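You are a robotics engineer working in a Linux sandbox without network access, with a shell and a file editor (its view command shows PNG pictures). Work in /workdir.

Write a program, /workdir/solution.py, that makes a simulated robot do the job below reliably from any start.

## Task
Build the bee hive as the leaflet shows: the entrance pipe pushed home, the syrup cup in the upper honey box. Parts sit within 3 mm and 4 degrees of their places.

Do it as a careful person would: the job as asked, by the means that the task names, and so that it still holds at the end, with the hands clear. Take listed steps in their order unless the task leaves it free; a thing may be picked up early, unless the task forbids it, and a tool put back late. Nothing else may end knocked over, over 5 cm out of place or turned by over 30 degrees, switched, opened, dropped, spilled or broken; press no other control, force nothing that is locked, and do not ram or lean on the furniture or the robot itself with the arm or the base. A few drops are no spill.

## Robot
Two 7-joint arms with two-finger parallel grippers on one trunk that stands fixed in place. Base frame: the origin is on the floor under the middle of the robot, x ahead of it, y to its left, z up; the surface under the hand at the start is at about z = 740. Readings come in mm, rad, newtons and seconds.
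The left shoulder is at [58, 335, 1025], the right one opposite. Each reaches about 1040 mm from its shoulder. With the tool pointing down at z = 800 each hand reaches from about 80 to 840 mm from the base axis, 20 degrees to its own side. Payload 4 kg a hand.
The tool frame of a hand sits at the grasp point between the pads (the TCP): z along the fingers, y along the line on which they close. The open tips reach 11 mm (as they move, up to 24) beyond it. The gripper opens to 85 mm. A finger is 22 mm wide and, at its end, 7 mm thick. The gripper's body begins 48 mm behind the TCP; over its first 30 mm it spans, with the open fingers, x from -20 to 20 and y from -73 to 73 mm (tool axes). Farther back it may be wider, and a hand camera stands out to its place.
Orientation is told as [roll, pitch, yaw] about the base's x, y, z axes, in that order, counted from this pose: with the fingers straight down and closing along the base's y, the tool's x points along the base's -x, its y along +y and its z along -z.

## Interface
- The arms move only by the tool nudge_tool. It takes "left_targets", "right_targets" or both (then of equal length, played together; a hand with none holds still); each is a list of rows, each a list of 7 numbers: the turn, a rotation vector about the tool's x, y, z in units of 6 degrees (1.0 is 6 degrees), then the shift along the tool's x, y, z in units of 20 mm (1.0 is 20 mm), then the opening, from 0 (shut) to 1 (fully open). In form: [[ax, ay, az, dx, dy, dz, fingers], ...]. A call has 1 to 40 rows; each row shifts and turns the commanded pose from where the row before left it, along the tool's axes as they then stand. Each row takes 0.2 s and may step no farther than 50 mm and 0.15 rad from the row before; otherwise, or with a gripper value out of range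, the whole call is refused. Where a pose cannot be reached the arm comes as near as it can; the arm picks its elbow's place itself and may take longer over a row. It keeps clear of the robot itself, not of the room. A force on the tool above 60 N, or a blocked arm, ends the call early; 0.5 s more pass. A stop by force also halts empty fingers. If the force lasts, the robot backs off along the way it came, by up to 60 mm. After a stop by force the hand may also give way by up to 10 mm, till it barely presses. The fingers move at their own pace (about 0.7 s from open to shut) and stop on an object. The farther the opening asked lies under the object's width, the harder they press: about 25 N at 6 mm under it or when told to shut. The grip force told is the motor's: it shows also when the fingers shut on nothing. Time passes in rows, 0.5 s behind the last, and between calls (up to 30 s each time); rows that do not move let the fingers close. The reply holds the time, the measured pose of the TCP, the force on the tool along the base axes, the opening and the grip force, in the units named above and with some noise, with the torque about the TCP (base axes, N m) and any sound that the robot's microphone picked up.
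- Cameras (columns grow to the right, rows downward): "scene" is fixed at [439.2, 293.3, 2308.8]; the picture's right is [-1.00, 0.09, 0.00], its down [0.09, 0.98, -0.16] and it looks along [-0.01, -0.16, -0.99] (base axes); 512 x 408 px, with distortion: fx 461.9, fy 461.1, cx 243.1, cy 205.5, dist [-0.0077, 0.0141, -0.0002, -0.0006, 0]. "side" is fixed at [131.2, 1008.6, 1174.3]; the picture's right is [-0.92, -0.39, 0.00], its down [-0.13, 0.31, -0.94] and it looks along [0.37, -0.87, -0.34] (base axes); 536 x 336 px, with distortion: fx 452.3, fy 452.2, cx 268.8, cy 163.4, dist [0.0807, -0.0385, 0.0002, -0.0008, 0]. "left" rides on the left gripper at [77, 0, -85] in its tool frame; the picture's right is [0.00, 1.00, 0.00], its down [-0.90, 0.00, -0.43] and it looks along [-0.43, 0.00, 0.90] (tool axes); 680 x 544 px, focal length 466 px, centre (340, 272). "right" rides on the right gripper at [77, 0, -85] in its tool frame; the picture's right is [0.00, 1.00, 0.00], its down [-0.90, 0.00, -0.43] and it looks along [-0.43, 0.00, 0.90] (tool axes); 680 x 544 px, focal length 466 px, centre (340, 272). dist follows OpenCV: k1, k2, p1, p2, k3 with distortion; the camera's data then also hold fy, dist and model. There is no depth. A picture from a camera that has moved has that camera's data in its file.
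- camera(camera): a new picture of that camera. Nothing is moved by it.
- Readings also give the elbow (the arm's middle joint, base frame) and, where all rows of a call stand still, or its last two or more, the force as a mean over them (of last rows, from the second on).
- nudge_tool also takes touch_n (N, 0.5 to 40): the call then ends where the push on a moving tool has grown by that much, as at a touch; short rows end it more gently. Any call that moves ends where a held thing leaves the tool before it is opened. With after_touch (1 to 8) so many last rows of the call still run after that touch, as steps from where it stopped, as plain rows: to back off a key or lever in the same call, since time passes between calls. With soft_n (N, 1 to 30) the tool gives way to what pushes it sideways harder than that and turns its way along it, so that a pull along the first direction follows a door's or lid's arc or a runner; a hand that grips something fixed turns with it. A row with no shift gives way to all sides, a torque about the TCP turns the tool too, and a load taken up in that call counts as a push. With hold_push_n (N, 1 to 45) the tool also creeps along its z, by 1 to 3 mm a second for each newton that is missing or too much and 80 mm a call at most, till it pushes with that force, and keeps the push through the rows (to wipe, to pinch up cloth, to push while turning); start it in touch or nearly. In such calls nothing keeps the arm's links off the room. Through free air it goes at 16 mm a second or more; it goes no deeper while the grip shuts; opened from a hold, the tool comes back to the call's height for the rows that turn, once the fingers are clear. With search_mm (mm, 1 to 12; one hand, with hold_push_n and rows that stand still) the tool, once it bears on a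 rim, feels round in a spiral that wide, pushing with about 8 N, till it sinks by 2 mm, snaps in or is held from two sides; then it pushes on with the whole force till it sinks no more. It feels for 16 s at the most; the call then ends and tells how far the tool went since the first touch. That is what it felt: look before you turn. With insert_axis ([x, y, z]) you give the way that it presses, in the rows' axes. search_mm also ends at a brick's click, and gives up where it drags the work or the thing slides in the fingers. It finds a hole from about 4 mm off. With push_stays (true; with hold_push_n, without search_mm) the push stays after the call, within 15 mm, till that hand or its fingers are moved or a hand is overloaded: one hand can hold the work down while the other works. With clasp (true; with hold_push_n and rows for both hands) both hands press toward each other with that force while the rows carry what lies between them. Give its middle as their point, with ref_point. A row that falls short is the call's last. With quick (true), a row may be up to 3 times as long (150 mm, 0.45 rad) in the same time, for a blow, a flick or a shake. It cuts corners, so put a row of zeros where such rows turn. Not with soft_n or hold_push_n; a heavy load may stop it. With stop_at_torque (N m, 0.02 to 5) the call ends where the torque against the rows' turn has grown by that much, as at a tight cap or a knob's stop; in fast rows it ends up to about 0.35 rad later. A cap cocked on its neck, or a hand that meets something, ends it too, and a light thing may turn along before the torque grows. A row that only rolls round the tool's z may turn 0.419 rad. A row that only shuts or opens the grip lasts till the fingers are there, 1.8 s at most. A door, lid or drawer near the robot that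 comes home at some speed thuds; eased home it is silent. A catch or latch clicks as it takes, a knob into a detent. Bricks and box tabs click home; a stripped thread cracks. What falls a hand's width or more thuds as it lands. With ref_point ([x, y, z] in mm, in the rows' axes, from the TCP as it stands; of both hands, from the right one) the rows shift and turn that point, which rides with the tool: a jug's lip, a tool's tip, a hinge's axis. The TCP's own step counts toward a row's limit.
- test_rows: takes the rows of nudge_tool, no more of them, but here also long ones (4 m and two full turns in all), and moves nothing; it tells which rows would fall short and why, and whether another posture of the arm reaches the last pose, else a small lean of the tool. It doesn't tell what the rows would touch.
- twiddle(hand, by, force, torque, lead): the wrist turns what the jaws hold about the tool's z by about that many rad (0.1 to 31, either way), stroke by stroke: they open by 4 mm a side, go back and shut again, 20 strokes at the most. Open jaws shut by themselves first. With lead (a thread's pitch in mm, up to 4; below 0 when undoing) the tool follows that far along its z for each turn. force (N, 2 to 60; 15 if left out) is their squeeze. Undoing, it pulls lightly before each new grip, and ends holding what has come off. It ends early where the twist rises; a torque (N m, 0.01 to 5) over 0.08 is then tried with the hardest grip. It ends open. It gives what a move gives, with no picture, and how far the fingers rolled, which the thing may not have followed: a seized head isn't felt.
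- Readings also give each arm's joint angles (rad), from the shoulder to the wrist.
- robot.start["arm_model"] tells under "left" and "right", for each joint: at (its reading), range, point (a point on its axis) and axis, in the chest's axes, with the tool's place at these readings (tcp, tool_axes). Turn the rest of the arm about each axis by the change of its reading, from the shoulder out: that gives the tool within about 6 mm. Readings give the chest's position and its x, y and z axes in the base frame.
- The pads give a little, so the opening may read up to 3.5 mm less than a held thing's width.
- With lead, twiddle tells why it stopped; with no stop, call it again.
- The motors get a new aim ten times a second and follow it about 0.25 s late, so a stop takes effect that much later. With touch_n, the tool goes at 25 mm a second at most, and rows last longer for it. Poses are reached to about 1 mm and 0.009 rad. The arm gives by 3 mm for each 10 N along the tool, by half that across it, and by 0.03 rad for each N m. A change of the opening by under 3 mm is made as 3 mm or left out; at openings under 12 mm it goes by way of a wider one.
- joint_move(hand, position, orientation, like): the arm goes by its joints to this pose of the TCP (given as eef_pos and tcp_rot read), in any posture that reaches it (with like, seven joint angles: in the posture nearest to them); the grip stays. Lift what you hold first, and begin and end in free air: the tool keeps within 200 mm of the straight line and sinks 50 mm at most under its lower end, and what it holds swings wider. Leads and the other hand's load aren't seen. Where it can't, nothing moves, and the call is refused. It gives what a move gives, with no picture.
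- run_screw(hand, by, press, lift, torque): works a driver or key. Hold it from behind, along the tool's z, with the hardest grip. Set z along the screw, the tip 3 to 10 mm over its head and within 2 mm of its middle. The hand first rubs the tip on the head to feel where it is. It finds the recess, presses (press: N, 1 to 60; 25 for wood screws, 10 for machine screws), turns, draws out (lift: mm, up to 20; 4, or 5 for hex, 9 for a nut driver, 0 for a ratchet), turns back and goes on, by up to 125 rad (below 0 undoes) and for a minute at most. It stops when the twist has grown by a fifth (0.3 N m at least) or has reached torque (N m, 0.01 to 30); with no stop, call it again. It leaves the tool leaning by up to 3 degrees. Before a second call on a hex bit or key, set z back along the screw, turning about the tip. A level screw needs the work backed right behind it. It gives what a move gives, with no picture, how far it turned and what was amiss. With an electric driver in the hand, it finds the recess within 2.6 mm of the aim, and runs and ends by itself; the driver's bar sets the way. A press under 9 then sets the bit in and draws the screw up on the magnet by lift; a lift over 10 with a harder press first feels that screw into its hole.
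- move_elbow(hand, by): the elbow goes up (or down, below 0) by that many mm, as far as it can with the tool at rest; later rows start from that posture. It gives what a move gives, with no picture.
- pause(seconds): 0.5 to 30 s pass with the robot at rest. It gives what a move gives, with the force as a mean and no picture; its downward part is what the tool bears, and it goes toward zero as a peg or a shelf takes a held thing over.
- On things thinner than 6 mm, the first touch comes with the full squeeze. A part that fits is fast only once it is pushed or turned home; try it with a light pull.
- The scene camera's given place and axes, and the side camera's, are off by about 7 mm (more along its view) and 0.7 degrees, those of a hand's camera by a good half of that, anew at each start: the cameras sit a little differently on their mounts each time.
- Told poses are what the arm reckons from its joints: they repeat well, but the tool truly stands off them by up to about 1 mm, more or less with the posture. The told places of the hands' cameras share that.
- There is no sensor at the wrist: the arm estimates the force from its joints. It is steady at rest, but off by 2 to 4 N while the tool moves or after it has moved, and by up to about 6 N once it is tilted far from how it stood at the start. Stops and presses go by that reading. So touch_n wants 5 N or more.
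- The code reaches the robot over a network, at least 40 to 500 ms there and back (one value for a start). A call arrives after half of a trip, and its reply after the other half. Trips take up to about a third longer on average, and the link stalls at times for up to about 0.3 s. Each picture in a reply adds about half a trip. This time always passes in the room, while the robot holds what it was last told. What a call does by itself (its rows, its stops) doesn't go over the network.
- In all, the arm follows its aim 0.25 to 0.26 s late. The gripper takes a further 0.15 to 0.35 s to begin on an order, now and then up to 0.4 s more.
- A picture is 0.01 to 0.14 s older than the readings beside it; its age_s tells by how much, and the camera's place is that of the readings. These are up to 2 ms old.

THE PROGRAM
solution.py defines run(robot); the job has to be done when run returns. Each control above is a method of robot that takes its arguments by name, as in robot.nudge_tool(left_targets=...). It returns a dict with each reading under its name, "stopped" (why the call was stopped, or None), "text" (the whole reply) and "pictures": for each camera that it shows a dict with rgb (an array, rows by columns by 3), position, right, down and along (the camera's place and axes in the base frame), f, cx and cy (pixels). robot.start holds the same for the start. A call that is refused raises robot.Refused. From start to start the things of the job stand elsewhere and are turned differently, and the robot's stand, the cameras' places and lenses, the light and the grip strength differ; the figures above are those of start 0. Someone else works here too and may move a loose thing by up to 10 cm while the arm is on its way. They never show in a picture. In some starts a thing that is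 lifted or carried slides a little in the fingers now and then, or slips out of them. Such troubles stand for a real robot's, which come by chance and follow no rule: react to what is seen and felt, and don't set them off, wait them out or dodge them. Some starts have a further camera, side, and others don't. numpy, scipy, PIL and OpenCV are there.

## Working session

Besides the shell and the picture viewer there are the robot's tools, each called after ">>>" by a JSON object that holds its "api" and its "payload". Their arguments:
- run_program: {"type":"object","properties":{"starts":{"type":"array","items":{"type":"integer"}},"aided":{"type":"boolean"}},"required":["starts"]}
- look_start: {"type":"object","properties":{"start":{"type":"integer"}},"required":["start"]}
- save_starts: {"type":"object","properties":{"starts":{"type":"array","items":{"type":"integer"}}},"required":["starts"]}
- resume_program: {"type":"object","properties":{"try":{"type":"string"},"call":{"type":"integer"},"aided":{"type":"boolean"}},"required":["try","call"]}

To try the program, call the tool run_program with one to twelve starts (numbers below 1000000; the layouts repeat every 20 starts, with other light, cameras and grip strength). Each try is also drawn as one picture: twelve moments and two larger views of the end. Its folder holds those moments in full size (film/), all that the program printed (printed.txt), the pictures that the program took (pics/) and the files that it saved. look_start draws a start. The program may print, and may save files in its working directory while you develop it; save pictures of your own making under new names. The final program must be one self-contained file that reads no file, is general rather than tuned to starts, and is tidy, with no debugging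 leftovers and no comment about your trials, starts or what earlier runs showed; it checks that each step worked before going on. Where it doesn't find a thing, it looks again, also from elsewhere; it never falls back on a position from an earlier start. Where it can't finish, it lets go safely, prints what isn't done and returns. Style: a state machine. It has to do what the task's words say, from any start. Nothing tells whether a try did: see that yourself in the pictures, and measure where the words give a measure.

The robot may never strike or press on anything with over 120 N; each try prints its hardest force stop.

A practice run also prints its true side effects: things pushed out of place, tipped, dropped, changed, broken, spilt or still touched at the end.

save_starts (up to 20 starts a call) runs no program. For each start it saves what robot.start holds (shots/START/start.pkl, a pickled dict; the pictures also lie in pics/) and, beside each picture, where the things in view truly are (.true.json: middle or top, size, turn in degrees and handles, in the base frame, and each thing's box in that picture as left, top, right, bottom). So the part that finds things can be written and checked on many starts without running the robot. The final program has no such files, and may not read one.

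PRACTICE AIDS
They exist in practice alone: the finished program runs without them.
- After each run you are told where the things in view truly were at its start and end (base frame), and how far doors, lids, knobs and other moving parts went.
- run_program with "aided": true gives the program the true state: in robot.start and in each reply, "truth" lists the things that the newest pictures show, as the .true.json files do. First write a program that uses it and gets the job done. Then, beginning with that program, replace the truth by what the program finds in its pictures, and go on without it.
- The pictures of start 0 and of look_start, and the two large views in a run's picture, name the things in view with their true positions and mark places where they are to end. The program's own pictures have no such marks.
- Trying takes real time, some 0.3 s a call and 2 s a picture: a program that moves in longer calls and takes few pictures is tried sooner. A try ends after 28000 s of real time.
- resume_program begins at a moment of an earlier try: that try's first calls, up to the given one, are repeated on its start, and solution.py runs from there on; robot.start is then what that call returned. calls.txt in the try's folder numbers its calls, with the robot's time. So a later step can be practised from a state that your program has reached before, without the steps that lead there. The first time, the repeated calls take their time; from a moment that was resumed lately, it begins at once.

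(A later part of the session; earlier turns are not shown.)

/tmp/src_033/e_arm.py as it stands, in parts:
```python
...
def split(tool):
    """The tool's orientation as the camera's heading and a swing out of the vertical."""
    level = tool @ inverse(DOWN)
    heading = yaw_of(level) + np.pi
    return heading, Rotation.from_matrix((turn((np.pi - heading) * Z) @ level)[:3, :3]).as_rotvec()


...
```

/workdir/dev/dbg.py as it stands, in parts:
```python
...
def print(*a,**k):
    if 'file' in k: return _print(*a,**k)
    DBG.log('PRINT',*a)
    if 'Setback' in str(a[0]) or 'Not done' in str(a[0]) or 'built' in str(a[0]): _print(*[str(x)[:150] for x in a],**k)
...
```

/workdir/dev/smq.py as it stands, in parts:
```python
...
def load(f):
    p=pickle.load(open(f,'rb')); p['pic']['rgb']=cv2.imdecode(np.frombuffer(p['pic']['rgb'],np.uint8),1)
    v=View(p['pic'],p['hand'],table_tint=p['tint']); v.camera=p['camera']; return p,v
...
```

>>> {"api": "run_program", "payload": {"starts": [0,2,5,9,13,18], "aided": true}}

```text
start 0: the program ran to its end; ended at 316 s after 157 calls; force stops 0; side effects: none; picture: runs/034_start0/film.png
truly, at the start (base frame, mm): hive floor middle [374.0, -8.0, 757.0], turned 67.0 degrees; nest box middle [380.0, 243.0, 771.0], turned 92.0 degrees; brood box middle [573.0, -87.0, 766.0], turned -125.0 degrees; honey box middle [371.0, -195.0, 762.0], turned 74.0 degrees; honey box middle [601.0, 212.0, 762.0], turned 114.0 degrees; syrup cup middle [418.0, 402.0, 752.0], turned -5.0 degrees; inner cover middle [559.0, 482.0, 750.0], turned -139.0 degrees; hive roof middle [522.0, -441.0, 772.0], turned 139.0 degrees; entrance pipe middle [301.0, -398.0, 752.0], turned 7.0 degrees
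truly, at the end (base frame, mm): hive floor middle [373.0, -8.0, 757.0], turned 67.0 degrees; nest box middle [380.0, 243.0, 771.0], turned 92.0 degrees; brood box middle [573.0, -87.0, 766.0], turned -125.0 degrees; honey box middle [357.0, -1.0, 784.0], turned 67.0 degrees; honey box middle [601.0, 212.0, 762.0], turned 114.0 degrees; syrup cup middle [593.0, 366.0, 757.0], turned -135.0 degrees; inner cover middle [559.0, 482.0, 750.0], turned -139.0 degrees; hive roof middle [522.0, -441.0, 772.0], turned 139.0 degrees; entrance pipe middle [301.0, -398.0, 752.0], turned 7.0 degrees
Setback: the honey box is not where it was
Setback: (dbg) dropped cup
Setback: the syrup cup is not where it was
Setback: the syrup cup is not where it was
Setback: the syrup cup is not where it was
Setback: the syrup cup is not where it was
Not done: syrup cup, nest box, entrance pipe, brood box, honey box, inner cover, roof.

start 2: the program ran to its end; ended at 706 s after 371 calls; force stops 0; side effects: hive cup on the floor; picture: runs/034_start2/film.png
truly, at the start (base frame, mm): hive floor middle [431.0, -11.0, 757.0], turned -81.0 degrees; nest box middle [401.0, 165.0, 771.0], turned -173.0 degrees; brood box middle [556.0, -206.0, 766.0], turned -14.0 degrees; honey box middle [389.0, -228.0, 762.0], turned -84.0 degrees; honey box middle [579.0, 221.0, 762.0], turned -170.0 degrees; syrup cup middle [283.0, 194.0, 752.0], turned 29.0 degrees; inner cover middle [539.0, 396.0, 750.0], turned -153.0 degrees; hive roof middle [547.0, -446.0, 772.0], turned 90.0 degrees; entrance pipe middle [373.0, -372.0, 752.0], turned 72.0 degrees; hive leaflet middle [804.0, 7.0, 873.0], turned -92.0 degrees
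truly, at the end (base frame, mm): hive floor middle [431.0, -11.0, 757.0], turned -81.0 degrees; nest box middle [401.0, 165.0, 771.0], turned -173.0 degrees; brood box middle [556.0, -206.0, 766.0], turned -14.0 degrees; honey box middle [448.0, -9.0, 784.0], turned -81.0 degrees; honey box middle [579.0, 221.0, 762.0], turned -170.0 degrees; syrup cup middle [107.0, 414.0, 17.0], turned 9.0 degrees; inner cover middle [539.0, 396.0, 750.0], turned -153.0 degrees; hive roof middle [547.0, -446.0, 772.0], turned 90.0 degrees; entrance pipe middle [373.0, -372.0, 752.0], turned 72.0 degrees
Setback: (dbg) dropped cup
Setback: the syrup cup is not to be found
Setback: the syrup cup is not to be found
Setback: the syrup cup is not to be found
Setback: the syrup cup is not to be found
Not done: syrup cup, nest box, entrance pipe, brood box, honey box, inner cover, roof.

start 5: the program ran to its end; ended at 261 s after 127 calls; force stops 0; side effects: none; picture: runs/034_start5/film.png
truly, at the start (base frame, mm): hive floor middle [611.0, 47.0, 757.0], turned -88.0 degrees; nest box middle [500.0, 260.0, 771.0], turned 148.0 degrees; brood box middle [704.0, -149.0, 766.0], turned 24.0 degrees; honey box middle [510.0, -121.0, 762.0], turned -112.0 degrees; honey box middle [717.0, 206.0, 762.0], turned 96.0 degrees; syrup cup middle [542.0, 469.0, 752.0], turned -154.0 degrees; inner cover middle [800.0, 388.0, 750.0], turned 126.0 degrees; hive roof middle [653.0, -385.0, 772.0], turned 40.0 degrees; entrance pipe middle [493.0, -392.0, 752.0], turned -154.0 degrees
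truly, at the end (base frame, mm): hive floor middle [611.0, 47.0, 757.0], turned -88.0 degrees; nest box middle [500.0, 260.0, 771.0], turned 148.0 degrees; brood box middle [704.0, -149.0, 766.0], turned 24.0 degrees; honey box middle [510.0, -121.0, 762.0], turned -112.0 degrees; honey box middle [629.0, 47.0, 784.0], turned -88.0 degrees; syrup cup middle [629.0, 47.0, 778.0], turned 51.0 degrees; inner cover middle [800.0, 388.0, 750.0], turned 126.0 degrees; hive roof middle [653.0, -385.0, 772.0], turned 40.0 degrees; entrance pipe middle [493.0, -392.0, 752.0], turned -154.0 degrees
Setback: the honey box is not where it was
Setback: the left hand was stopped: stopped in row 21 (left hand): the held thing left the tool; the commanded pose is now the measured one
Not done: the entrance pipe is not quite home.

start 9: the program ran to its end; ended at 256 s after 117 calls; force stops 0; side effects: none; picture: runs/034_start9/film.png
truly, at the start (base frame, mm): hive floor middle [432.0, -25.0, 757.0], turned 94.0 degrees; nest box middle [388.0, 138.0, 771.0], turned -91.0 degrees; brood box middle [526.0, -197.0, 766.0], turned -94.0 degrees; honey box middle [343.0, -217.0, 762.0], turned 126.0 degrees; honey box middle [559.0, 147.0, 762.0], turned 2.0 degrees; syrup cup middle [496.0, 275.0, 752.0], turned 85.0 degrees; inner cover middle [480.0, 444.0, 750.0], turned -62.0 degrees; hive roof middle [454.0, -418.0, 772.0], turned -10.0 degrees; entrance pipe middle [324.0, -427.0, 752.0], turned 31.0 degrees; hive leaflet middle [764.0, -73.0, 873.0], turned -100.0 degrees
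truly, at the end (base frame, mm): hive floor middle [432.0, -25.0, 757.0], turned 94.0 degrees; nest box middle [388.0, 138.0, 771.0], turned -91.0 degrees; brood box middle [526.0, -197.0, 766.0], turned -94.0 degrees; honey box middle [414.0, -28.0, 784.0], turned 94.0 degrees; honey box middle [559.0, 147.0, 762.0], turned 2.0 degrees; syrup cup middle [413.0, -28.0, 778.0], turned 156.0 degrees; inner cover middle [480.0, 444.0, 750.0], turned -62.0 degrees; hive roof middle [454.0, -418.0, 772.0], turned -10.0 degrees; entrance pipe middle [324.0, -427.0, 752.0], turned 31.0 degrees
Setback: (dbg) dropped cup
Not done: the entrance pipe is not quite home.

start 13: the program ran to its end; ended at 310 s after 167 calls; force stops 0; side effects: none; picture: runs/034_start13/film.png
truly, at the start (base frame, mm): hive floor middle [433.0, -52.0, 757.0], turned -179.0 degrees; nest box middle [431.0, 129.0, 771.0], turned 91.0 degrees; brood box middle [626.0, -124.0, 766.0], turned -72.0 degrees; honey box middle [442.0, -238.0, 762.0], turned -107.0 degrees; honey box middle [627.0, 63.0, 762.0], turned -99.0 degrees; syrup cup middle [711.0, 255.0, 752.0], turned 105.0 degrees; inner cover middle [603.0, 409.0, 750.0], turned 81.0 degrees; hive roof middle [646.0, -461.0, 772.0], turned 173.0 degrees; entrance pipe middle [457.0, -366.0, 752.0], turned -25.0 degrees
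truly, at the end (base frame, mm): hive floor middle [433.0, -52.0, 757.0], turned -179.0 degrees; nest box middle [431.0, 129.0, 771.0], turned 91.0 degrees; brood box middle [626.0, -124.0, 766.0], turned -72.0 degrees; honey box middle [434.0, -70.0, 784.0], turned -180.0 degrees; honey box middle [627.0, 63.0, 762.0], turned -99.0 degrees; syrup cup middle [434.0, -71.0, 778.0], turned 15.0 degrees; inner cover middle [603.0, 409.0, 750.0], turned 81.0 degrees; hive roof middle [646.0, -461.0, 772.0], turned 173.0 degrees; entrance pipe middle [457.0, -366.0, 752.0], turned -25.0 degrees
Setback: (dbg) dropped cup
Not done: the entrance pipe is not quite home.

start 18: the program ran to its end; ended at 738 s after 313 calls; force stops 0; side effects: hive cup on the floor; picture: runs/034_start18/film.png
truly, at the start (base frame, mm): hive floor middle [688.0, -15.0, 757.0], turned 168.0 degrees; nest box middle [513.0, 147.0, 771.0], turned -81.0 degrees; brood box middle [737.0, -240.0, 766.0], turned -177.0 degrees; honey box middle [524.0, -239.0, 762.0], turned 23.0 degrees; honey box middle [696.0, 170.0, 762.0], turned -96.0 degrees; syrup cup middle [528.0, 24.0, 752.0], turned 132.0 degrees; inner cover middle [648.0, 361.0, 750.0], turned 159.0 degrees; hive roof middle [641.0, -476.0, 772.0], turned 91.0 degrees; entrance pipe middle [486.0, -429.0, 752.0], turned 19.0 degrees
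truly, at the end (base frame, mm): hive floor middle [688.0, -15.0, 757.0], turned 168.0 degrees; nest box middle [513.0, 147.0, 771.0], turned -81.0 degrees; brood box middle [737.0, -240.0, 766.0], turned -177.0 degrees; honey box middle [524.0, -239.0, 762.0], turned 23.0 degrees; honey box middle [685.0, -33.0, 784.0], turned 168.0 degrees; syrup cup middle [168.0, 196.0, 12.0], turned -71.0 degrees; inner cover middle [648.0, 361.0, 750.0], turned 159.0 degrees; hive roof middle [641.0, -476.0, 772.0], turned 91.0 degrees; entrance pipe middle [486.0, -429.0, 752.0], turned 19.0 degrees
Setback: the syrup cup is not where it was
Setback: (dbg) dropped cup
Setback: the syrup cup is not to be found
Setback: the syrup cup is not to be found
Setback: the syrup cup is not to be found
Not done: syrup cup, nest box, entrance pipe, brood box, honey box, inner cover, roof.
```

```bash
cd /workdir && cat > dev/cuptr.py <<'EOF'
import sys,glob,pickle
for d in sorted(glob.glob('/workdir/runs/'+sys.argv[1])):
    print(d[-11:],end=': '); last=None
    for f in sorted(glob.glob(d+'/v*cup.pkl')):
        p=pickle.load(open(f,'rb')); t=[t for t in p['truth'] or [] if t['name']=='syrup cup']
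        s=(tuple(int(x) for x in t[0]['centre']),t[0]['tilt']) if t else None
        if s and s!=last: print(f.split('/')[-1][1:9],int(p['read']['t']),*s,end='; '); last=s
    print()
EOF
python3 dev/cuptr.py '034_*'; sed -n '/DROP/,$p' runs/034_start0/log.txt | grep -v "^ *$" | head -40 | cut -c1-170
```

```text
/034_start0: 027_at_c 187 (418, 402, 752) 0; 029_held 205 (418, 402, 802) 0; 030_at_c 218 (415, 339, 757) 90; 035_held 248 (414, 339, 807) 90; 036_held 253 (592, 366, 802) 89; 037_at_c 268 (593, 366, 757) 90; 
034_start13: 022_at_c 154 (711, 255, 752) 0; 024_held 168 (711, 256, 802) 0; 025_at_c 178 (788, 311, 752) 180; 029_held 199 (789, 312, 802) 180; 030_held 204 (690, 220, 803) 90; 031_at_c 215 (690, 220, 757) 90; 034_held 234 (690, 220, 807) 90; 035_held 243 (689, 211, 797) 0; 036_at_c 256 (690, 211, 752) 0; 040_held 286 (690, 212, 802) 0; 041_held 292 (432, -70, 824) 0; 042_at_c 305 (434, -71, 778) 0; 
034_start18: 022_at_c 182 (528, 24, 752) 0; 023_over 187 (432, 38, 752) 0; 028_held 234 (431, 39, 802) 0; 029_at_c 251 (168, 196, 12) 180; 
/034_start2: 022_at_c 150 (283, 194, 752) 0; 024_held 166 (283, 193, 802) 0; 025_at_c 182 (107, 414, 17) 90; 
/034_start5: 027_at_c 182 (542, 469, 752) 0; 029_held 197 (542, 469, 803) 0; 030_at_c 208 (537, 458, 752) 0; 035_held 237 (537, 458, 803) 0; 036_held 242 (629, 47, 824) 0; 037_at_c 255 (629, 47, 778) 0; 
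/034_start9: 022_at_c 163 (496, 275, 752) 0; 024_held 181 (496, 275, 802) 1; 025_at_c 194 (514, 279, 752) 0; 030_held 229 (515, 279, 802) 0; 031_held 236 (417, -28, 826) 0; 032_at_c 250 (413, -28, 778) 0; 
    PRINT DROP
    TEXT heard: thud
    PRINT Setback: (dbg) dropped cup
== recover cup t=211.7 call=91 cpu=35
== find_dropped cup t=215.2 call=93 cpu=35
    pic 30 at_cup left call=96
    pic 31 at_cup left call=98
    search cup [(array([416., 326., 757.]), np.float64(1.39))]
    fallen (array([416., 326., 757.]), 90, 'true-est [-0.2 0.9 -24.0] yaw -179.6 tilt 90')
== choose cup t=222.4 call=98 cpu=36
    plan cup left 0.43 False [-0. 50.  0.] False
== inspect cup t=222.4 call=98 cpu=36
    pic 32 at_cup left call=100
    search cup [(array([414., 349., 757.]), np.float64(0.64))]
    fit cup [-0.0 -0.0 0.0 0.0 0.1 0.0] sup 0.70 p 0.70 n 62 true-est [0.4 2.3 -23.6] yaw 0.3 tilt 90
== choose cup t=228.8 call=100 cpu=36
    plan cup left 0.09 False [   0. -120.    0.] False
== inspect cup t=228.8 call=100 cpu=37
    pic 33 at_cup left call=102
    search cup [(array([414., 349., 757.]), np.float64(0.64))]
    fit cup [-0.1 -0.0 0.0 0.0 0.3 0.0] sup 0.71 p 0.71 n 62 true-est [0.4 2.1 -23.9] yaw -0.3 tilt 90
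    plan cup left 0.09 False [   0. -120.    0.] False
== pick cup t=231.5 call=102 cpu=38
    pic 34 over_cup left call=104
    fit cup [-0.3 0.0 0.0 -0.0 0.2 -0.0] sup 0.74 p 0.74 n 60 true-est [0.6 2.1 -23.9] yaw -0.4 tilt 90
    gap 33.9 F [0. 2. 2.] [-0.5 -0.3 -0.2 -0.0 0.1 -0.1]
    pic 35 held_cup left call=112
    inhand cup [-0.2 -0.4 -0.2 0.1 0.6 -0.0] sup 0.65 n 47 true-est [0.7 1.6 -24.1] yaw -0.3 tilt 90
== bring cup t=248.0 call=112 cpu=38
    lane 9 22 637
    pic 36 held_cup left call=114
    inhand cup [-1.0 -0.3 1.1 0.4 -0.6 0.2] sup 0.79 n 47 true-est [1.6 -1.2 -22.6] yaw -1.4 tilt 89
== put_down cup t=253.6 call=114 cpu=38
== release cup t=260.1 call=117 cpu=38
== choose cup t=264.8 call=120 cpu=38
    pic 37 at_cup left call=123
    search cup [(array([600., 359., 753.]), np.float64(0.7))]
    fit cup [-0.2 -0.1 0.1 0.0 0.7 0.0] sup 0.73 p 0.73 n 62 true-est [1.2 -1.7 -20.0] yaw 0.9 tilt 90
    plan cup left 0.54 False [-0. 50.  0.] False
== inspect cup t=268.1 call=123 cpu=39
```

```bash
cd /workdir && sed -n '/DROP/,$p' runs/034_start0/log.txt | grep -v "^ *$" | sed -n 41,62p | cut -c1-170; cat dev/vv.py; python3 dev/vv.py 034_start0 30 31 32 37 38 39
```

```text
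    pic 38 at_cup left call=125
    search cup [(array([602., 354., 753.]), np.float64(0.81))]
    fit cup [0.1 -0.0 -0.2 -0.0 -0.3 0.0] sup 0.73 p 0.73 n 94 true-est [-1.1 3.4 -19.8] yaw 0.1 tilt 90
    plan cup left 0.59 False [-0. 50.  0.] False
== pick cup t=275.8 call=125 cpu=40
    pic 39 over_cup left call=127
    fit cup [-1.4 -0.1 -2.6 0.0 5.5 0.0] sup 0.44 p 0.44 n 92 true-est [-3.2 5.1 -19.8] yaw -5.4 tilt 90
    PRINT Setback: the syrup cup is not where it was
== recover cup t=279.6 call=127 cpu=40
== choose cup t=279.6 call=127 cpu=40
    pic 40 at_cup left call=130
    search cup [(array([602., 354., 753.]), np.float64(0.76))]
    fit cup [-0.2 -0.0 -0.1 -0.0 0.8 0.0] sup 0.72 p 0.72 n 94 true-est [-0.7 3.3 -19.6] yaw 0.1 tilt 90
    plan cup left 0.99 False [-0. 50.  0.] False
== inspect cup t=283.6 call=130 cpu=40
    pic 41 at_cup left call=132
    search cup [(array([602., 354., 753.]), np.float64(0.81))]
    fit cup [-0.2 -0.0 -0.1 -0.0 0.9 0.0] sup 0.73 p 0.73 n 94 true-est [-1.2 3.2 -19.5] yaw 0.4 tilt 90
    plan cup left 0.98 False [-0. 50.  0.] False
== pick cup t=286.0 call=132 cpu=41
    pic 42 over_cup left call=134
    fit cup [1.4 -0.0 -3.6 0.0 -5.7 -0.0] sup 0.47 p 0.47 n 92 true-est [-3.6 5.9 -19.5] yaw 6.0 tilt 90
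exec(open('/workdir/dev/vp.py').read())
import os
def loadv(f):
    p=pickle.load(open(f,'rb')); pic=dict(p['pic']); pic['rgb']=cv2.imdecode(np.frombuffer(pic['rgb'],np.uint8),1)
    v=View(pic,p['hand'],table_tint=p['tint']); v.camera=p['camera']; v.rgb=pic['rgb']; v.p=p; v.file=f
    v.tool=tool_of(p['read'],p['hand'])
    v.hiders=[(finger_shape(int(np.clip(round(p['read'][h+'_finger_gap']),0,85))),tool_of(p['read'],h)) for h in HANDS]
    v.things=[]
    for k,T,cur,built in p['things']:
        if cur and p['held'] is not None and 'held' in f: T=v.tool@p['held']
        v.things.append((k,T,cur,built))
    return v
def vfile(run,n): return glob.glob(f'/workdir/runs/{run}/v{n:03d}_*.pkl')[0]
def mont(ims,cols,out):
    h=max(i.shape[0] for i in ims); w=max(i.shape[1] for i in ims)
    ims=[cv2.copyMakeBorder(i,0,h-i.shape[0],0,w-i.shape[1],0) for i in ims]
    while len(ims)%cols: ims.append(ims[0]*0)
    cv2.imwrite(out,np.vstack([np.hstack(ims[r:r+cols]) for r in range(0,len(ims),cols)]))
if __name__=='__main__' and len(sys.argv)>2 and sys.argv[0].endswith('vv.py'):
    ims=[]; run=sys.argv[1]
    over=not any(a=='raw' for a in sys.argv)
    for a in sys.argv[2:]:
        if a=='raw': continue
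        if ':' in a: run,a=a.split(':')
        v=loadv(vfile(run,int(a))); B=[(SHAPES[k],T) for k,T,_,_ in v.things]
        im=draw(v,[(s,T,[b for b in B if b[1] is not T]) for s,T in B] if over else [],s=1,gain=1.3)
        cv2.putText(im,run[4:]+' '+os.path.basename(v.file)[:-4],(5,18),0,0.6,(0,255,0),1); ims.append(im)
    mont(ims,min(len(ims),2 if len(ims)<=4 else 3),'/tmp/m.png')
```

View /tmp/m.png

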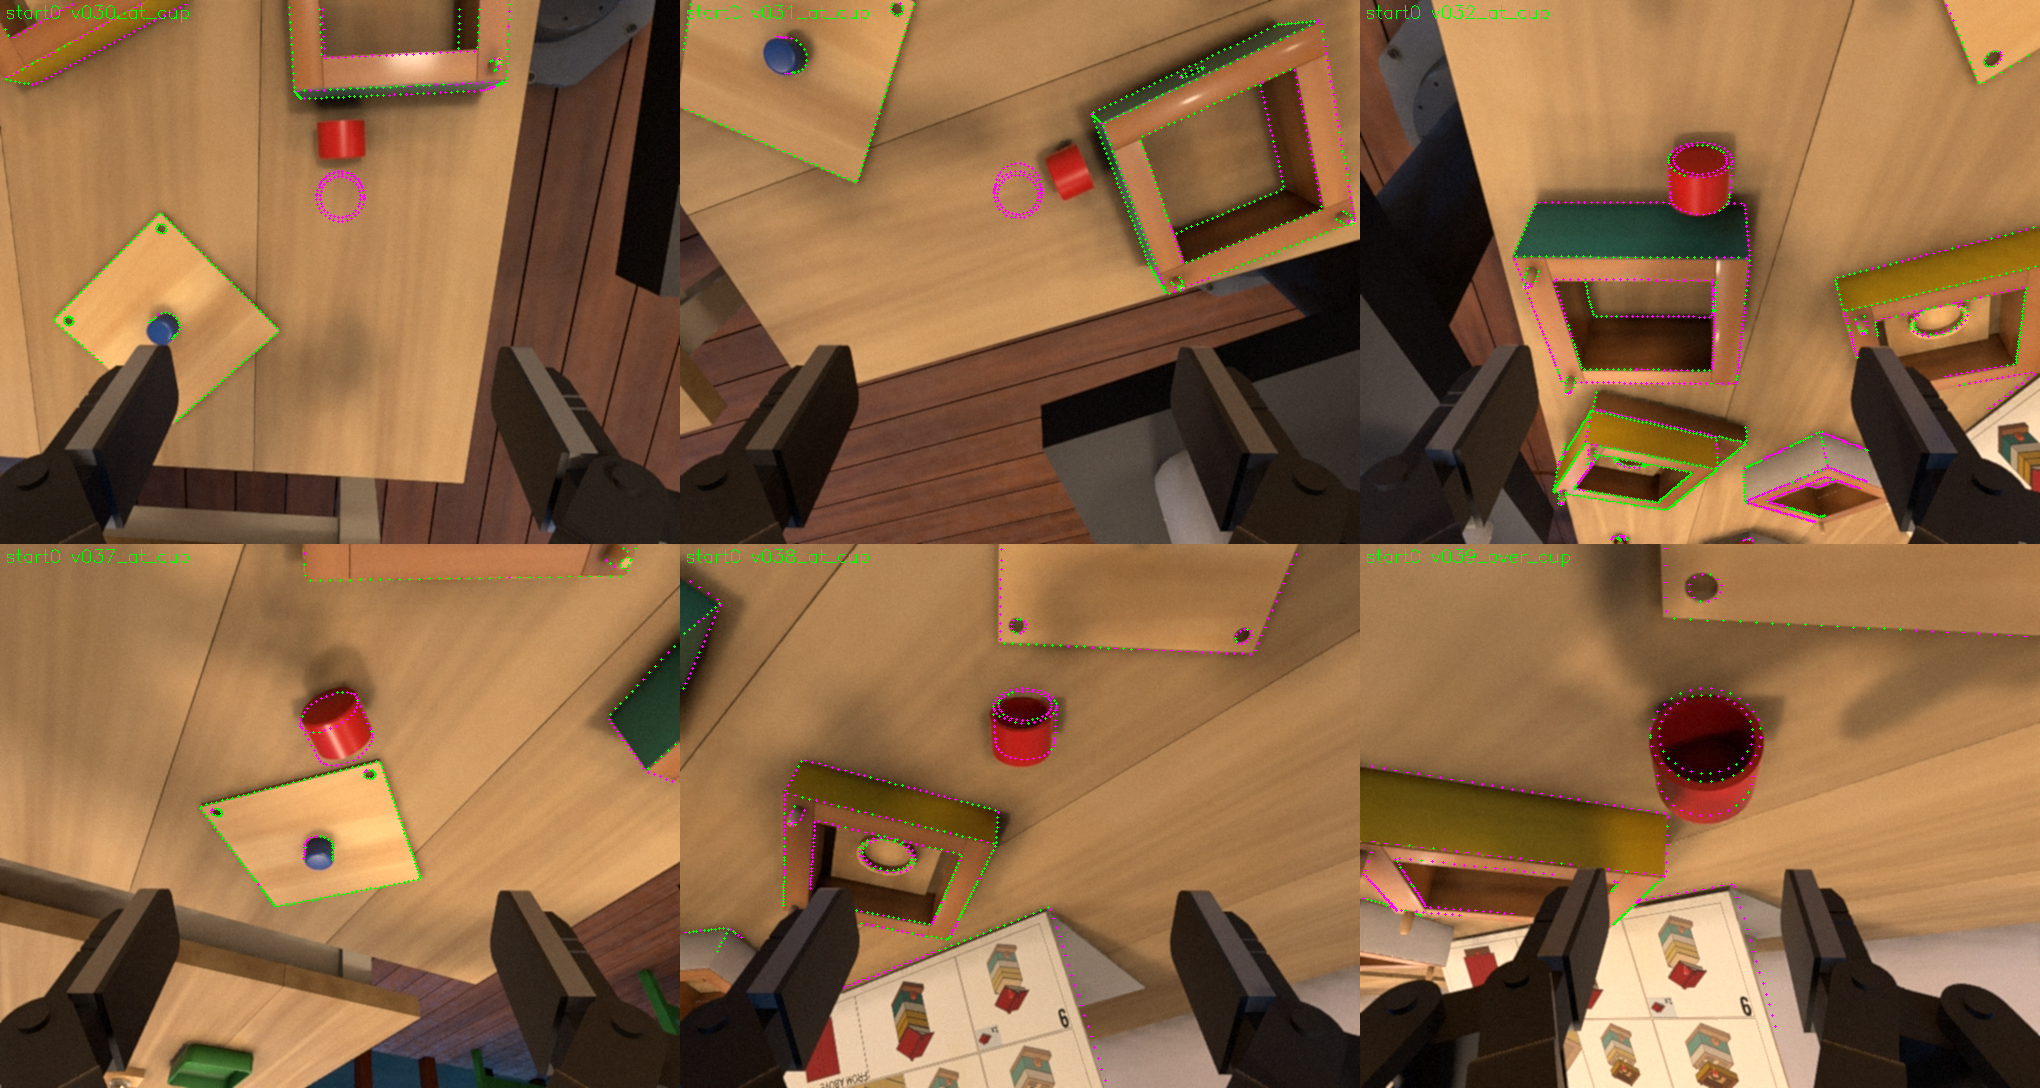

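```bash
cd /workdir && ls && wc -l src/*.py && cat src/d_find.py
```

```text
build.py
dev
pics
runs
shots
solution.py
src
start0
   114 src/a_geom.py
   240 src/b_shapes.py
   189 src/c_fit.py
   266 src/d_find.py
   206 src/e_arm.py
   238 src/f_plan.py
   727 src/g_build.py
  1980 total
# ---------------------------------------------------------------- finding things

PLAN_PITCH = 3.0
PLAN_X, PLAN_Y = np.arange(120, 1200, PLAN_PITCH), np.arange(-900, 900, PLAN_PITCH)
PLAN_POINTS = grid(PLAN_X, PLAN_Y, [0])

# kind: the colour of its top, the height of that, and how often that top repeats in a full turn (0: round)
TOPS = {"floor": ("cedar", 22, 2), "nest": ("cedar", 49, 4), "brood": ("cedar", 39, 4), "honey": ("cedar", 31, 4),
        "roof": ("red", 38, 2), "cup": ("red", 17, 0), "cover": ("blue", 14, 0), "pipe": ("orange", 15, 0)}
FLAT_SPREAD, ASKEW_SPREAD = np.array([[8, 8, 3, 0.005, 0.005, 0.1], [8, 8, 8, 0.15, 0.15, 0.1]])


def surface(points, bodies, margin=0.0):
    """The top of the highest body under or over each point, with the bodies grown sideways by margin."""
    top = np.full(len(points), -np.inf)
    for shape, place in bodies:
        near = np.flatnonzero(np.linalg.norm(points[:, :2] - place[:2, 3], axis=1) < shape.radius + margin)
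        for normals, offsets, _ in shape.solids if len(near) else ():
            normals = normals @ place[:3, :3].T
            room = (offsets + normals @ place[:3, 3] + margin * np.linalg.norm(normals[:, :2], axis=1)
                    - points[near, :2] @ normals[:, :2].T)
            rising = np.where(np.abs(normals[:, 2]) < 1e-6, 1e-6, normals[:, 2])
            high, low = (room / rising)[:, rising > 0].min(1), (room / rising)[:, rising < 0].max(1)
            top[near] = np.maximum(top[near], np.where(high >= low, high, -np.inf))
    return top


def plan_view(view, colour, z):
    """The picture laid on a level plane: 1 where it has the colour, -1 where not, 0 where it shows nothing."""
    points = PLAN_POINTS + z * Z
    shown = view.shows(points)
    plan = np.zeros(len(points), np.float32)
    values = cv2.GaussianBlur(view.colour(colour), (0, 0), 1.0)
    plan[shown] = 2 * ndimage.map_coordinates(values, view.project(points[shown]).T[::-1], order=1) - 1
    return plan.reshape(len(PLAN_X), len(PLAN_Y))


@functools.lru_cache(maxsize=None)
def stencils(kind):
    """For each yaw, weights that are positive on the thing's coloured top and negative round it."""
    repeats = TOPS[kind][2] if kind in TOPS else 1
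    reach = int((SHAPES[kind].radius + 16 if repeats else 33) / PLAN_PITCH)
    steps = np.arange(-reach, reach + 1) * PLAN_PITCH
    yaws = np.arange(0, 2 * np.pi / repeats - 1e-6, 5 * DEG) if repeats else [0.0]
    points, result = grid(steps, steps, [0]), []
    for yaw in yaws:
        if repeats:
            inside = surface(points, [(SHAPES[kind], turn(yaw * Z))]) > 10
        else:
            inside = np.linalg.norm(points, axis=1) < {"cup": 17, "cover": 11, "pipe": 13}[kind]
        inside = inside.reshape(len(steps), -1)
        distance = ndimage.distance_transform_edt(~inside) * PLAN_PITCH
        around = (distance > (0 if repeats else 6)) & (distance < 16)
        result.append((yaw, (inside / inside.sum() - around / around.sum()).astype(np.float32) / 2))
    return result


def peaks(plan, patterns, count, least):
    """The best (score, x, y, yaw) matches of the patterns in a plan."""
    if not plan.any():
        return []
    box = ndimage.find_objects((plan != 0).astype(int))[0]
    scores = np.array([cv2.filter2D(plan[box], -1, weights, borderType=cv2.BORDER_CONSTANT) for _, weights in patterns])
    best = scores.max(0)
    tops = np.argwhere((best == ndimage.maximum_filter(best, 21)) & (best > least))
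    found = [(best[i, j], PLAN_X[box[0]][i], PLAN_Y[box[1]][j], patterns[scores[:, i, j].argmax()][0]) for i, j in tops]
    return sorted(found, reverse=True)[:count]


def colour_match(view, shape, place, others=()):
    """How well the shape's spots have their colours: the worst colour counts, and a hidden one as middling."""
    points, facing = carry(place, shape.spots[:, :3]), shape.spots[:, 3:] @ place[:3, :3].T
    shown, names = view.shows(points, [(shape, place), *others]), np.array(shape.colours)
    shown &= ~facing.any(1) | ((facing * unit(view.camera[:3, 3] - points)).sum(1) > 0.2)
    pixels, shares = view.project(points), []
    for name in set(shape.colours):
        values = sample(cv2.dilate(view.colour(name), np.ones((5, 5))), pixels[None])[0][shown & (names == name)]
        shares.append((values.sum() + 1.4) / (len(values) + 2))
    return min(shares)


def halo(view, place):
    """How much of the picture just round the cup is red, as it is where a piece of the roof is taken for it."""
    ring = middle_of("cup", place) + circle((view.camera - place)[:3, 3], 25, 24)[0]
    return sample(view.colour("red"), view.project(ring)[None]).mean()


def level_search(shift_range, turn_range):
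    return np.diag([shift_range, shift_range, 0, 0, 0, turn_range])[[0, 1, 5]]


def peg_evidence(view, shape, place, others=()):
    outline = Outline(view, shape, place, others)
    pegs = outline.tags == PEG
    if not pegs.any():
        return 0.0
    offset, clarity = outline.matches(2)
    return float((clarity * np.exp(-0.5 * (offset / 0.8) ** 2) - 0.35)[pegs].sum())


def twins(kind, place):
    """The poses in which a part looks as it does at place, but for its pegs, their holes or its hollow."""
    if kind == "cup":
        return [place, place @ shift(z=HEIGHT[kind]) @ turn(np.pi * Y)]
    if kind == "floor":
        return [place, place @ shift(y=-35.4) @ turn(np.pi * Z)]
    return [place @ turn(k * QUARTER * Z) for k in range(4 if kind in (*BOXES, "cover") else 1)]


def rate(view, kind, fit, others=()):
    """Rates from 0 to 1 how well the picture bears out that a thing is there, and that it is of this kind."""
    shape = SHAPES[kind]
    keyed = min(1, fit.tag_support[KEY] / 0.55) if (shape.edges[:, 10] == KEY).any() else 1
    colour = colour_match(view, shape, fit.place, others)
    fit.presence = fit.support * np.sqrt(min(1, colour / 0.7))
    fit.quality = fit.support * keyed * np.sqrt(colour) * (1 - halo(view, fit.place) if kind == "cup" else 1)
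    return fit


def share_shown(view, kind, place, others=()):
    return view.shows(carry(place, SHAPES[kind].skin + 0.5 * Z), others).mean()


def guesses(view, kind, z):
    """For each patch of the kind's colour, the level poses at that height which would explain it, and a search."""
    colour, height, _ = TOPS[kind]
    turns, turn_range = {"cover": (np.arange(5) * 18, 10), "pipe": (np.arange(12) * 30, 16), "cup": ((0,), 16),
                         "roof": ((0, 90), 4), "floor": ((0, 90), 4)}.get(kind, ((0,), 4))
    centred = shift(*-middle_of(kind, np.eye(4))[:2])
    for _, x, y, yaw in peaks(plan_view(view, colour, z + height), stencils(kind), 3, 0.33):
        yield ([upright(x, y, z, yaw) @ inverse(centred) @ turn(more * DEG * Z) @ centred for more in turns],
               level_search(6, turn_range * DEG))


def detect(view, kind, table_z, others=()):
    """Fits of the things in the picture that may be of this kind, standing on the table."""
    fits = []
    for starts, search in guesses(view, kind, table_z):
        fallen = [starts[0] @ turn(k * 30 * DEG * Z) @ shift(y=HEIGHT[kind] / 2) @ lying(kind, 1)
                  for k in range({"pipe": 3, "cup": 12}.get(kind, 0))]
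        starts = (twins(kind, starts[0]) if kind == "cup" else starts) + fallen
        fit = max((fit_shape(view, SHAPES[kind], start, FLAT_SPREAD, search, others) for start in starts),
                  key=lambda fit: fit.support + 0.5 * fit.tag_support[KEY] * (kind == "pipe"))
        if all(norm((fit.place - other.place)[:3, 3]) > 5 for other in fits):
            fits.append(rate(view, kind, fit, others))
    return fits


def resting(kind, place, table_z, others):
    """The pose in which a part comes to lie when it is let straight down onto the table and the other things."""
    shape, level = SHAPES[kind], upright(*place[:2, 3], 0, yaw_of(place))
    sole = grid(*np.linspace(shape.skin.min(0) + 1, shape.skin.max(0) - 1, 22).T[:2], [0])
    needed = np.maximum(surface(carry(level, sole), others, 1.0), table_z) + surface(sole, [(shape, turn(np.pi * Y))])
    levers, solid = np.cross(sole, Z) + Z, np.isfinite(needed)
    *tilt, z = optimize.linprog(Z, -levers[solid], -needed[solid], bounds=[(-0.7, 0.7), (-0.7, 0.7), (0, None)]).x
    return shift(z=z) @ level @ turn((*np.arctan(tilt), 0))


def fit_askew(views, kind, start, search, others):
    """Fits a part that may lie at a slant to several pictures in turn; returns its mean quality and its pose."""
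    shape, place, qualities = SHAPES[kind], start, []
    for view, steps in itertools.product(views, (search, np.diag(ASKEW_SPREAD)[2:5])):
        fit = fit_shape(view, shape, place, ASKEW_SPREAD, steps, others)
        place = fit.place
        qualities.append(rate(view, kind, fit, others).quality)
    return np.mean(qualities[1::2]), place


def find_fallen(views, kind, table_z, others, flat):
    """The pose of a part that has come to lie on other things, or else flat."""
    top, found = max(carry(place, shape.skin)[:, 2].max() for shape, place in others if shape.spots.size), []
    for view, z in itertools.product(views, np.arange(table_z + 10, top + 10, 20)):
        for starts, search in guesses(view, kind, z):
            starts = [resting(kind, start, table_z, others) for start in starts]
            found += [fit_askew([view], kind, start, 1.5 * search, others)
                      for start in starts if abs(start[2, 3] - z) < 20]
    found = [fit_askew(views, kind, place, level_search(5, 0)[:2], others)
             for _, place in sorted(found, key=lambda entry: -entry[0])[:8]]
    least = 0.65 if kind in SMALL else 0.5
    for quality, place in sorted(found, key=lambda entry: -entry[0]):
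        if quality > least and abs(resting(kind, place, table_z, others)[2, 3] - place[2, 3]) < 18:
            return place if flat is None or place[2, 3] > table_z + 7 and not tipped(flat) else flat
    return flat


def overlap(kind, place, part):
    reach = sum({"cup": 15, "pipe": 10}.get(name, 58) for name in (kind, part.kind))
    return norm((middle_of(kind, place) - part.middle())[:2]) < reach


def recognise(views, wanted, table_z, known=()):
    """The parts of the wanted kinds that stand on the table in the pictures, beside those already known."""
    groups, wanted, found = [], list(wanted), []
    for kind in sorted(set(wanted)):
        seen = [(view, fit.place, fit.quality * share_shown(view, kind, fit.place))
                for view in views for fit in detect(view, kind, table_z, bodies_of(known))]
        seen = [entry for entry in seen if entry[2] > (0.58 if kind in SMALL else 0.25)]
        for _, place, worth in seen:
            mates = [entry for entry in seen if norm(middle_of(kind, entry[1]) - middle_of(kind, place)) < 16]
            groups.append((sum(entry[2] ** 3 for entry in mates) + worth ** 3, kind, place, mates))
    for worth, kind, place, mates in sorted(groups, key=lambda group: -group[0]):
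        if worth > 0.2 and kind in wanted and not any(overlap(kind, place, part) for part in [*known, *found]):
            def evidence(guess):
                return sum(peg_evidence(view, SHAPES[kind], min(twins(kind, seen_at),
                                                                key=lambda twin: angle_between(twin, guess)))
                           for view, seen_at, _ in mates)
            wanted.remove(kind)
            found.append(Part(kind, max(twins(kind, place), key=evidence)))
            found[-1].worth = worth  #dbg
    return found


def find_leaflet(views, table_z):
    """A list with the leaflet, found by the white of its foot, or an empty one."""
    plans = np.array([plan_view(view, "white", table_z) for view in views])
    plan = plans.sum(0) / np.maximum((plans != 0).sum(0), 1).astype(np.float32)
    steps = np.arange(-90, 91) * PLAN_PITCH
    patterns = []
    for yaw in np.arange(-140, -39, 2) * DEG:
        x, y, _ = carry(turn(-yaw * Z), grid(steps, steps, [0])).T.reshape(3, len(steps), -1)
        inside = (np.abs(x) < 210) & (y > 0) & (y < 40)
        around = (np.abs(x) < 255) & (y > -30) & (y < 40) & ~inside
        patterns.append((yaw, (inside / inside.sum() - around / around.sum()).astype(np.float32) / 2))
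    return [Part("leaflet", upright(x, y, table_z, yaw)) for _, x, y, yaw in peaks(plan, patterns, 1, 0.3)]


def calibrate(parts, views, table_z):
    """Finds how each hand's camera sits on its mount, and the table's height, from parts seen several times.

    Returns the mounts by hand and the height, and moves parts and cameras to where the pictures agree.
    """
    large = [part for part in parts if part.kind not in SMALL]
    sightings, least_noise = [], np.diag([0.35, 0.35, 0.35, 0.003, 0.003, 0.0015]) ** 2
    for (index, part), view in itertools.product(enumerate(large), views):
        if share_shown(view, part.kind, part.place) > 0.6:
            fit = fit_shape(view, part.shape, part.place, np.array([8, 8, 8, 0.05, 0.05, 0.1]),
                            level_search(10, 2 * DEG), bodies_of(other for other in parts if other is not part))
            if fit.support > 0.6:
                weight = np.linalg.inv(np.linalg.inv(fit.information + 1e-3 * np.eye(6)) + least_noise)
                sightings.append((index, HANDS.index(view.hand), view.told, inverse(view.camera) @ fit.place,
                                  np.linalg.cholesky(weight).T))
    scales = np.array([3, 3, 6, 0.006, 0.006, 0.006, 0.7, 0.7, 0.7] * 2 + [3] + [10, 10, 0.05] * len(large))

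    def unpack(values):
        """Each hand's mount and the offset of its reckoning, the table's height, and the parts' poses."""
        values = values * scales
        places = [upright(part.place[0, 3] + x, part.place[1, 3] + y, table_z + values[18], yaw_of(part.place) + yaw)
                  for part, (x, y, yaw) in zip(large, values[19:].reshape(-1, 3))]
        return *np.hsplit(values[:18].reshape(2, 9), [6]), table_z + values[18], places

    def misses(values):
        mounts, offsets, _, places = unpack(values)
        rows = [root @ step_between(pose(offsets[hand]) @ nudged(told, mounts[hand]) @ seen, places[index])
                for index, hand, told, seen, root in sightings]
        return np.concatenate([values] + [row * (1 + row @ row / 6) ** -0.3 for row in rows])

    result = optimize.least_squares(misses, np.zeros(len(scales)), max_nfev=25)
    mounts, _, height, places = unpack(result.x)
    for part, place in zip(large, places):
        part.place = place
    for view in views:
        view.camera = nudged(view.told, mounts[HANDS.index(view.hand)])
    print("   cal", len(sightings), "rms", np.sqrt(np.mean(result.fun ** 2)).round(2), "z", round(height, 2), np.round(mounts * [1, 1, 1, 57.3, 57.3, 57.3], 2).tolist())  #dbg
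    return mounts, height
```

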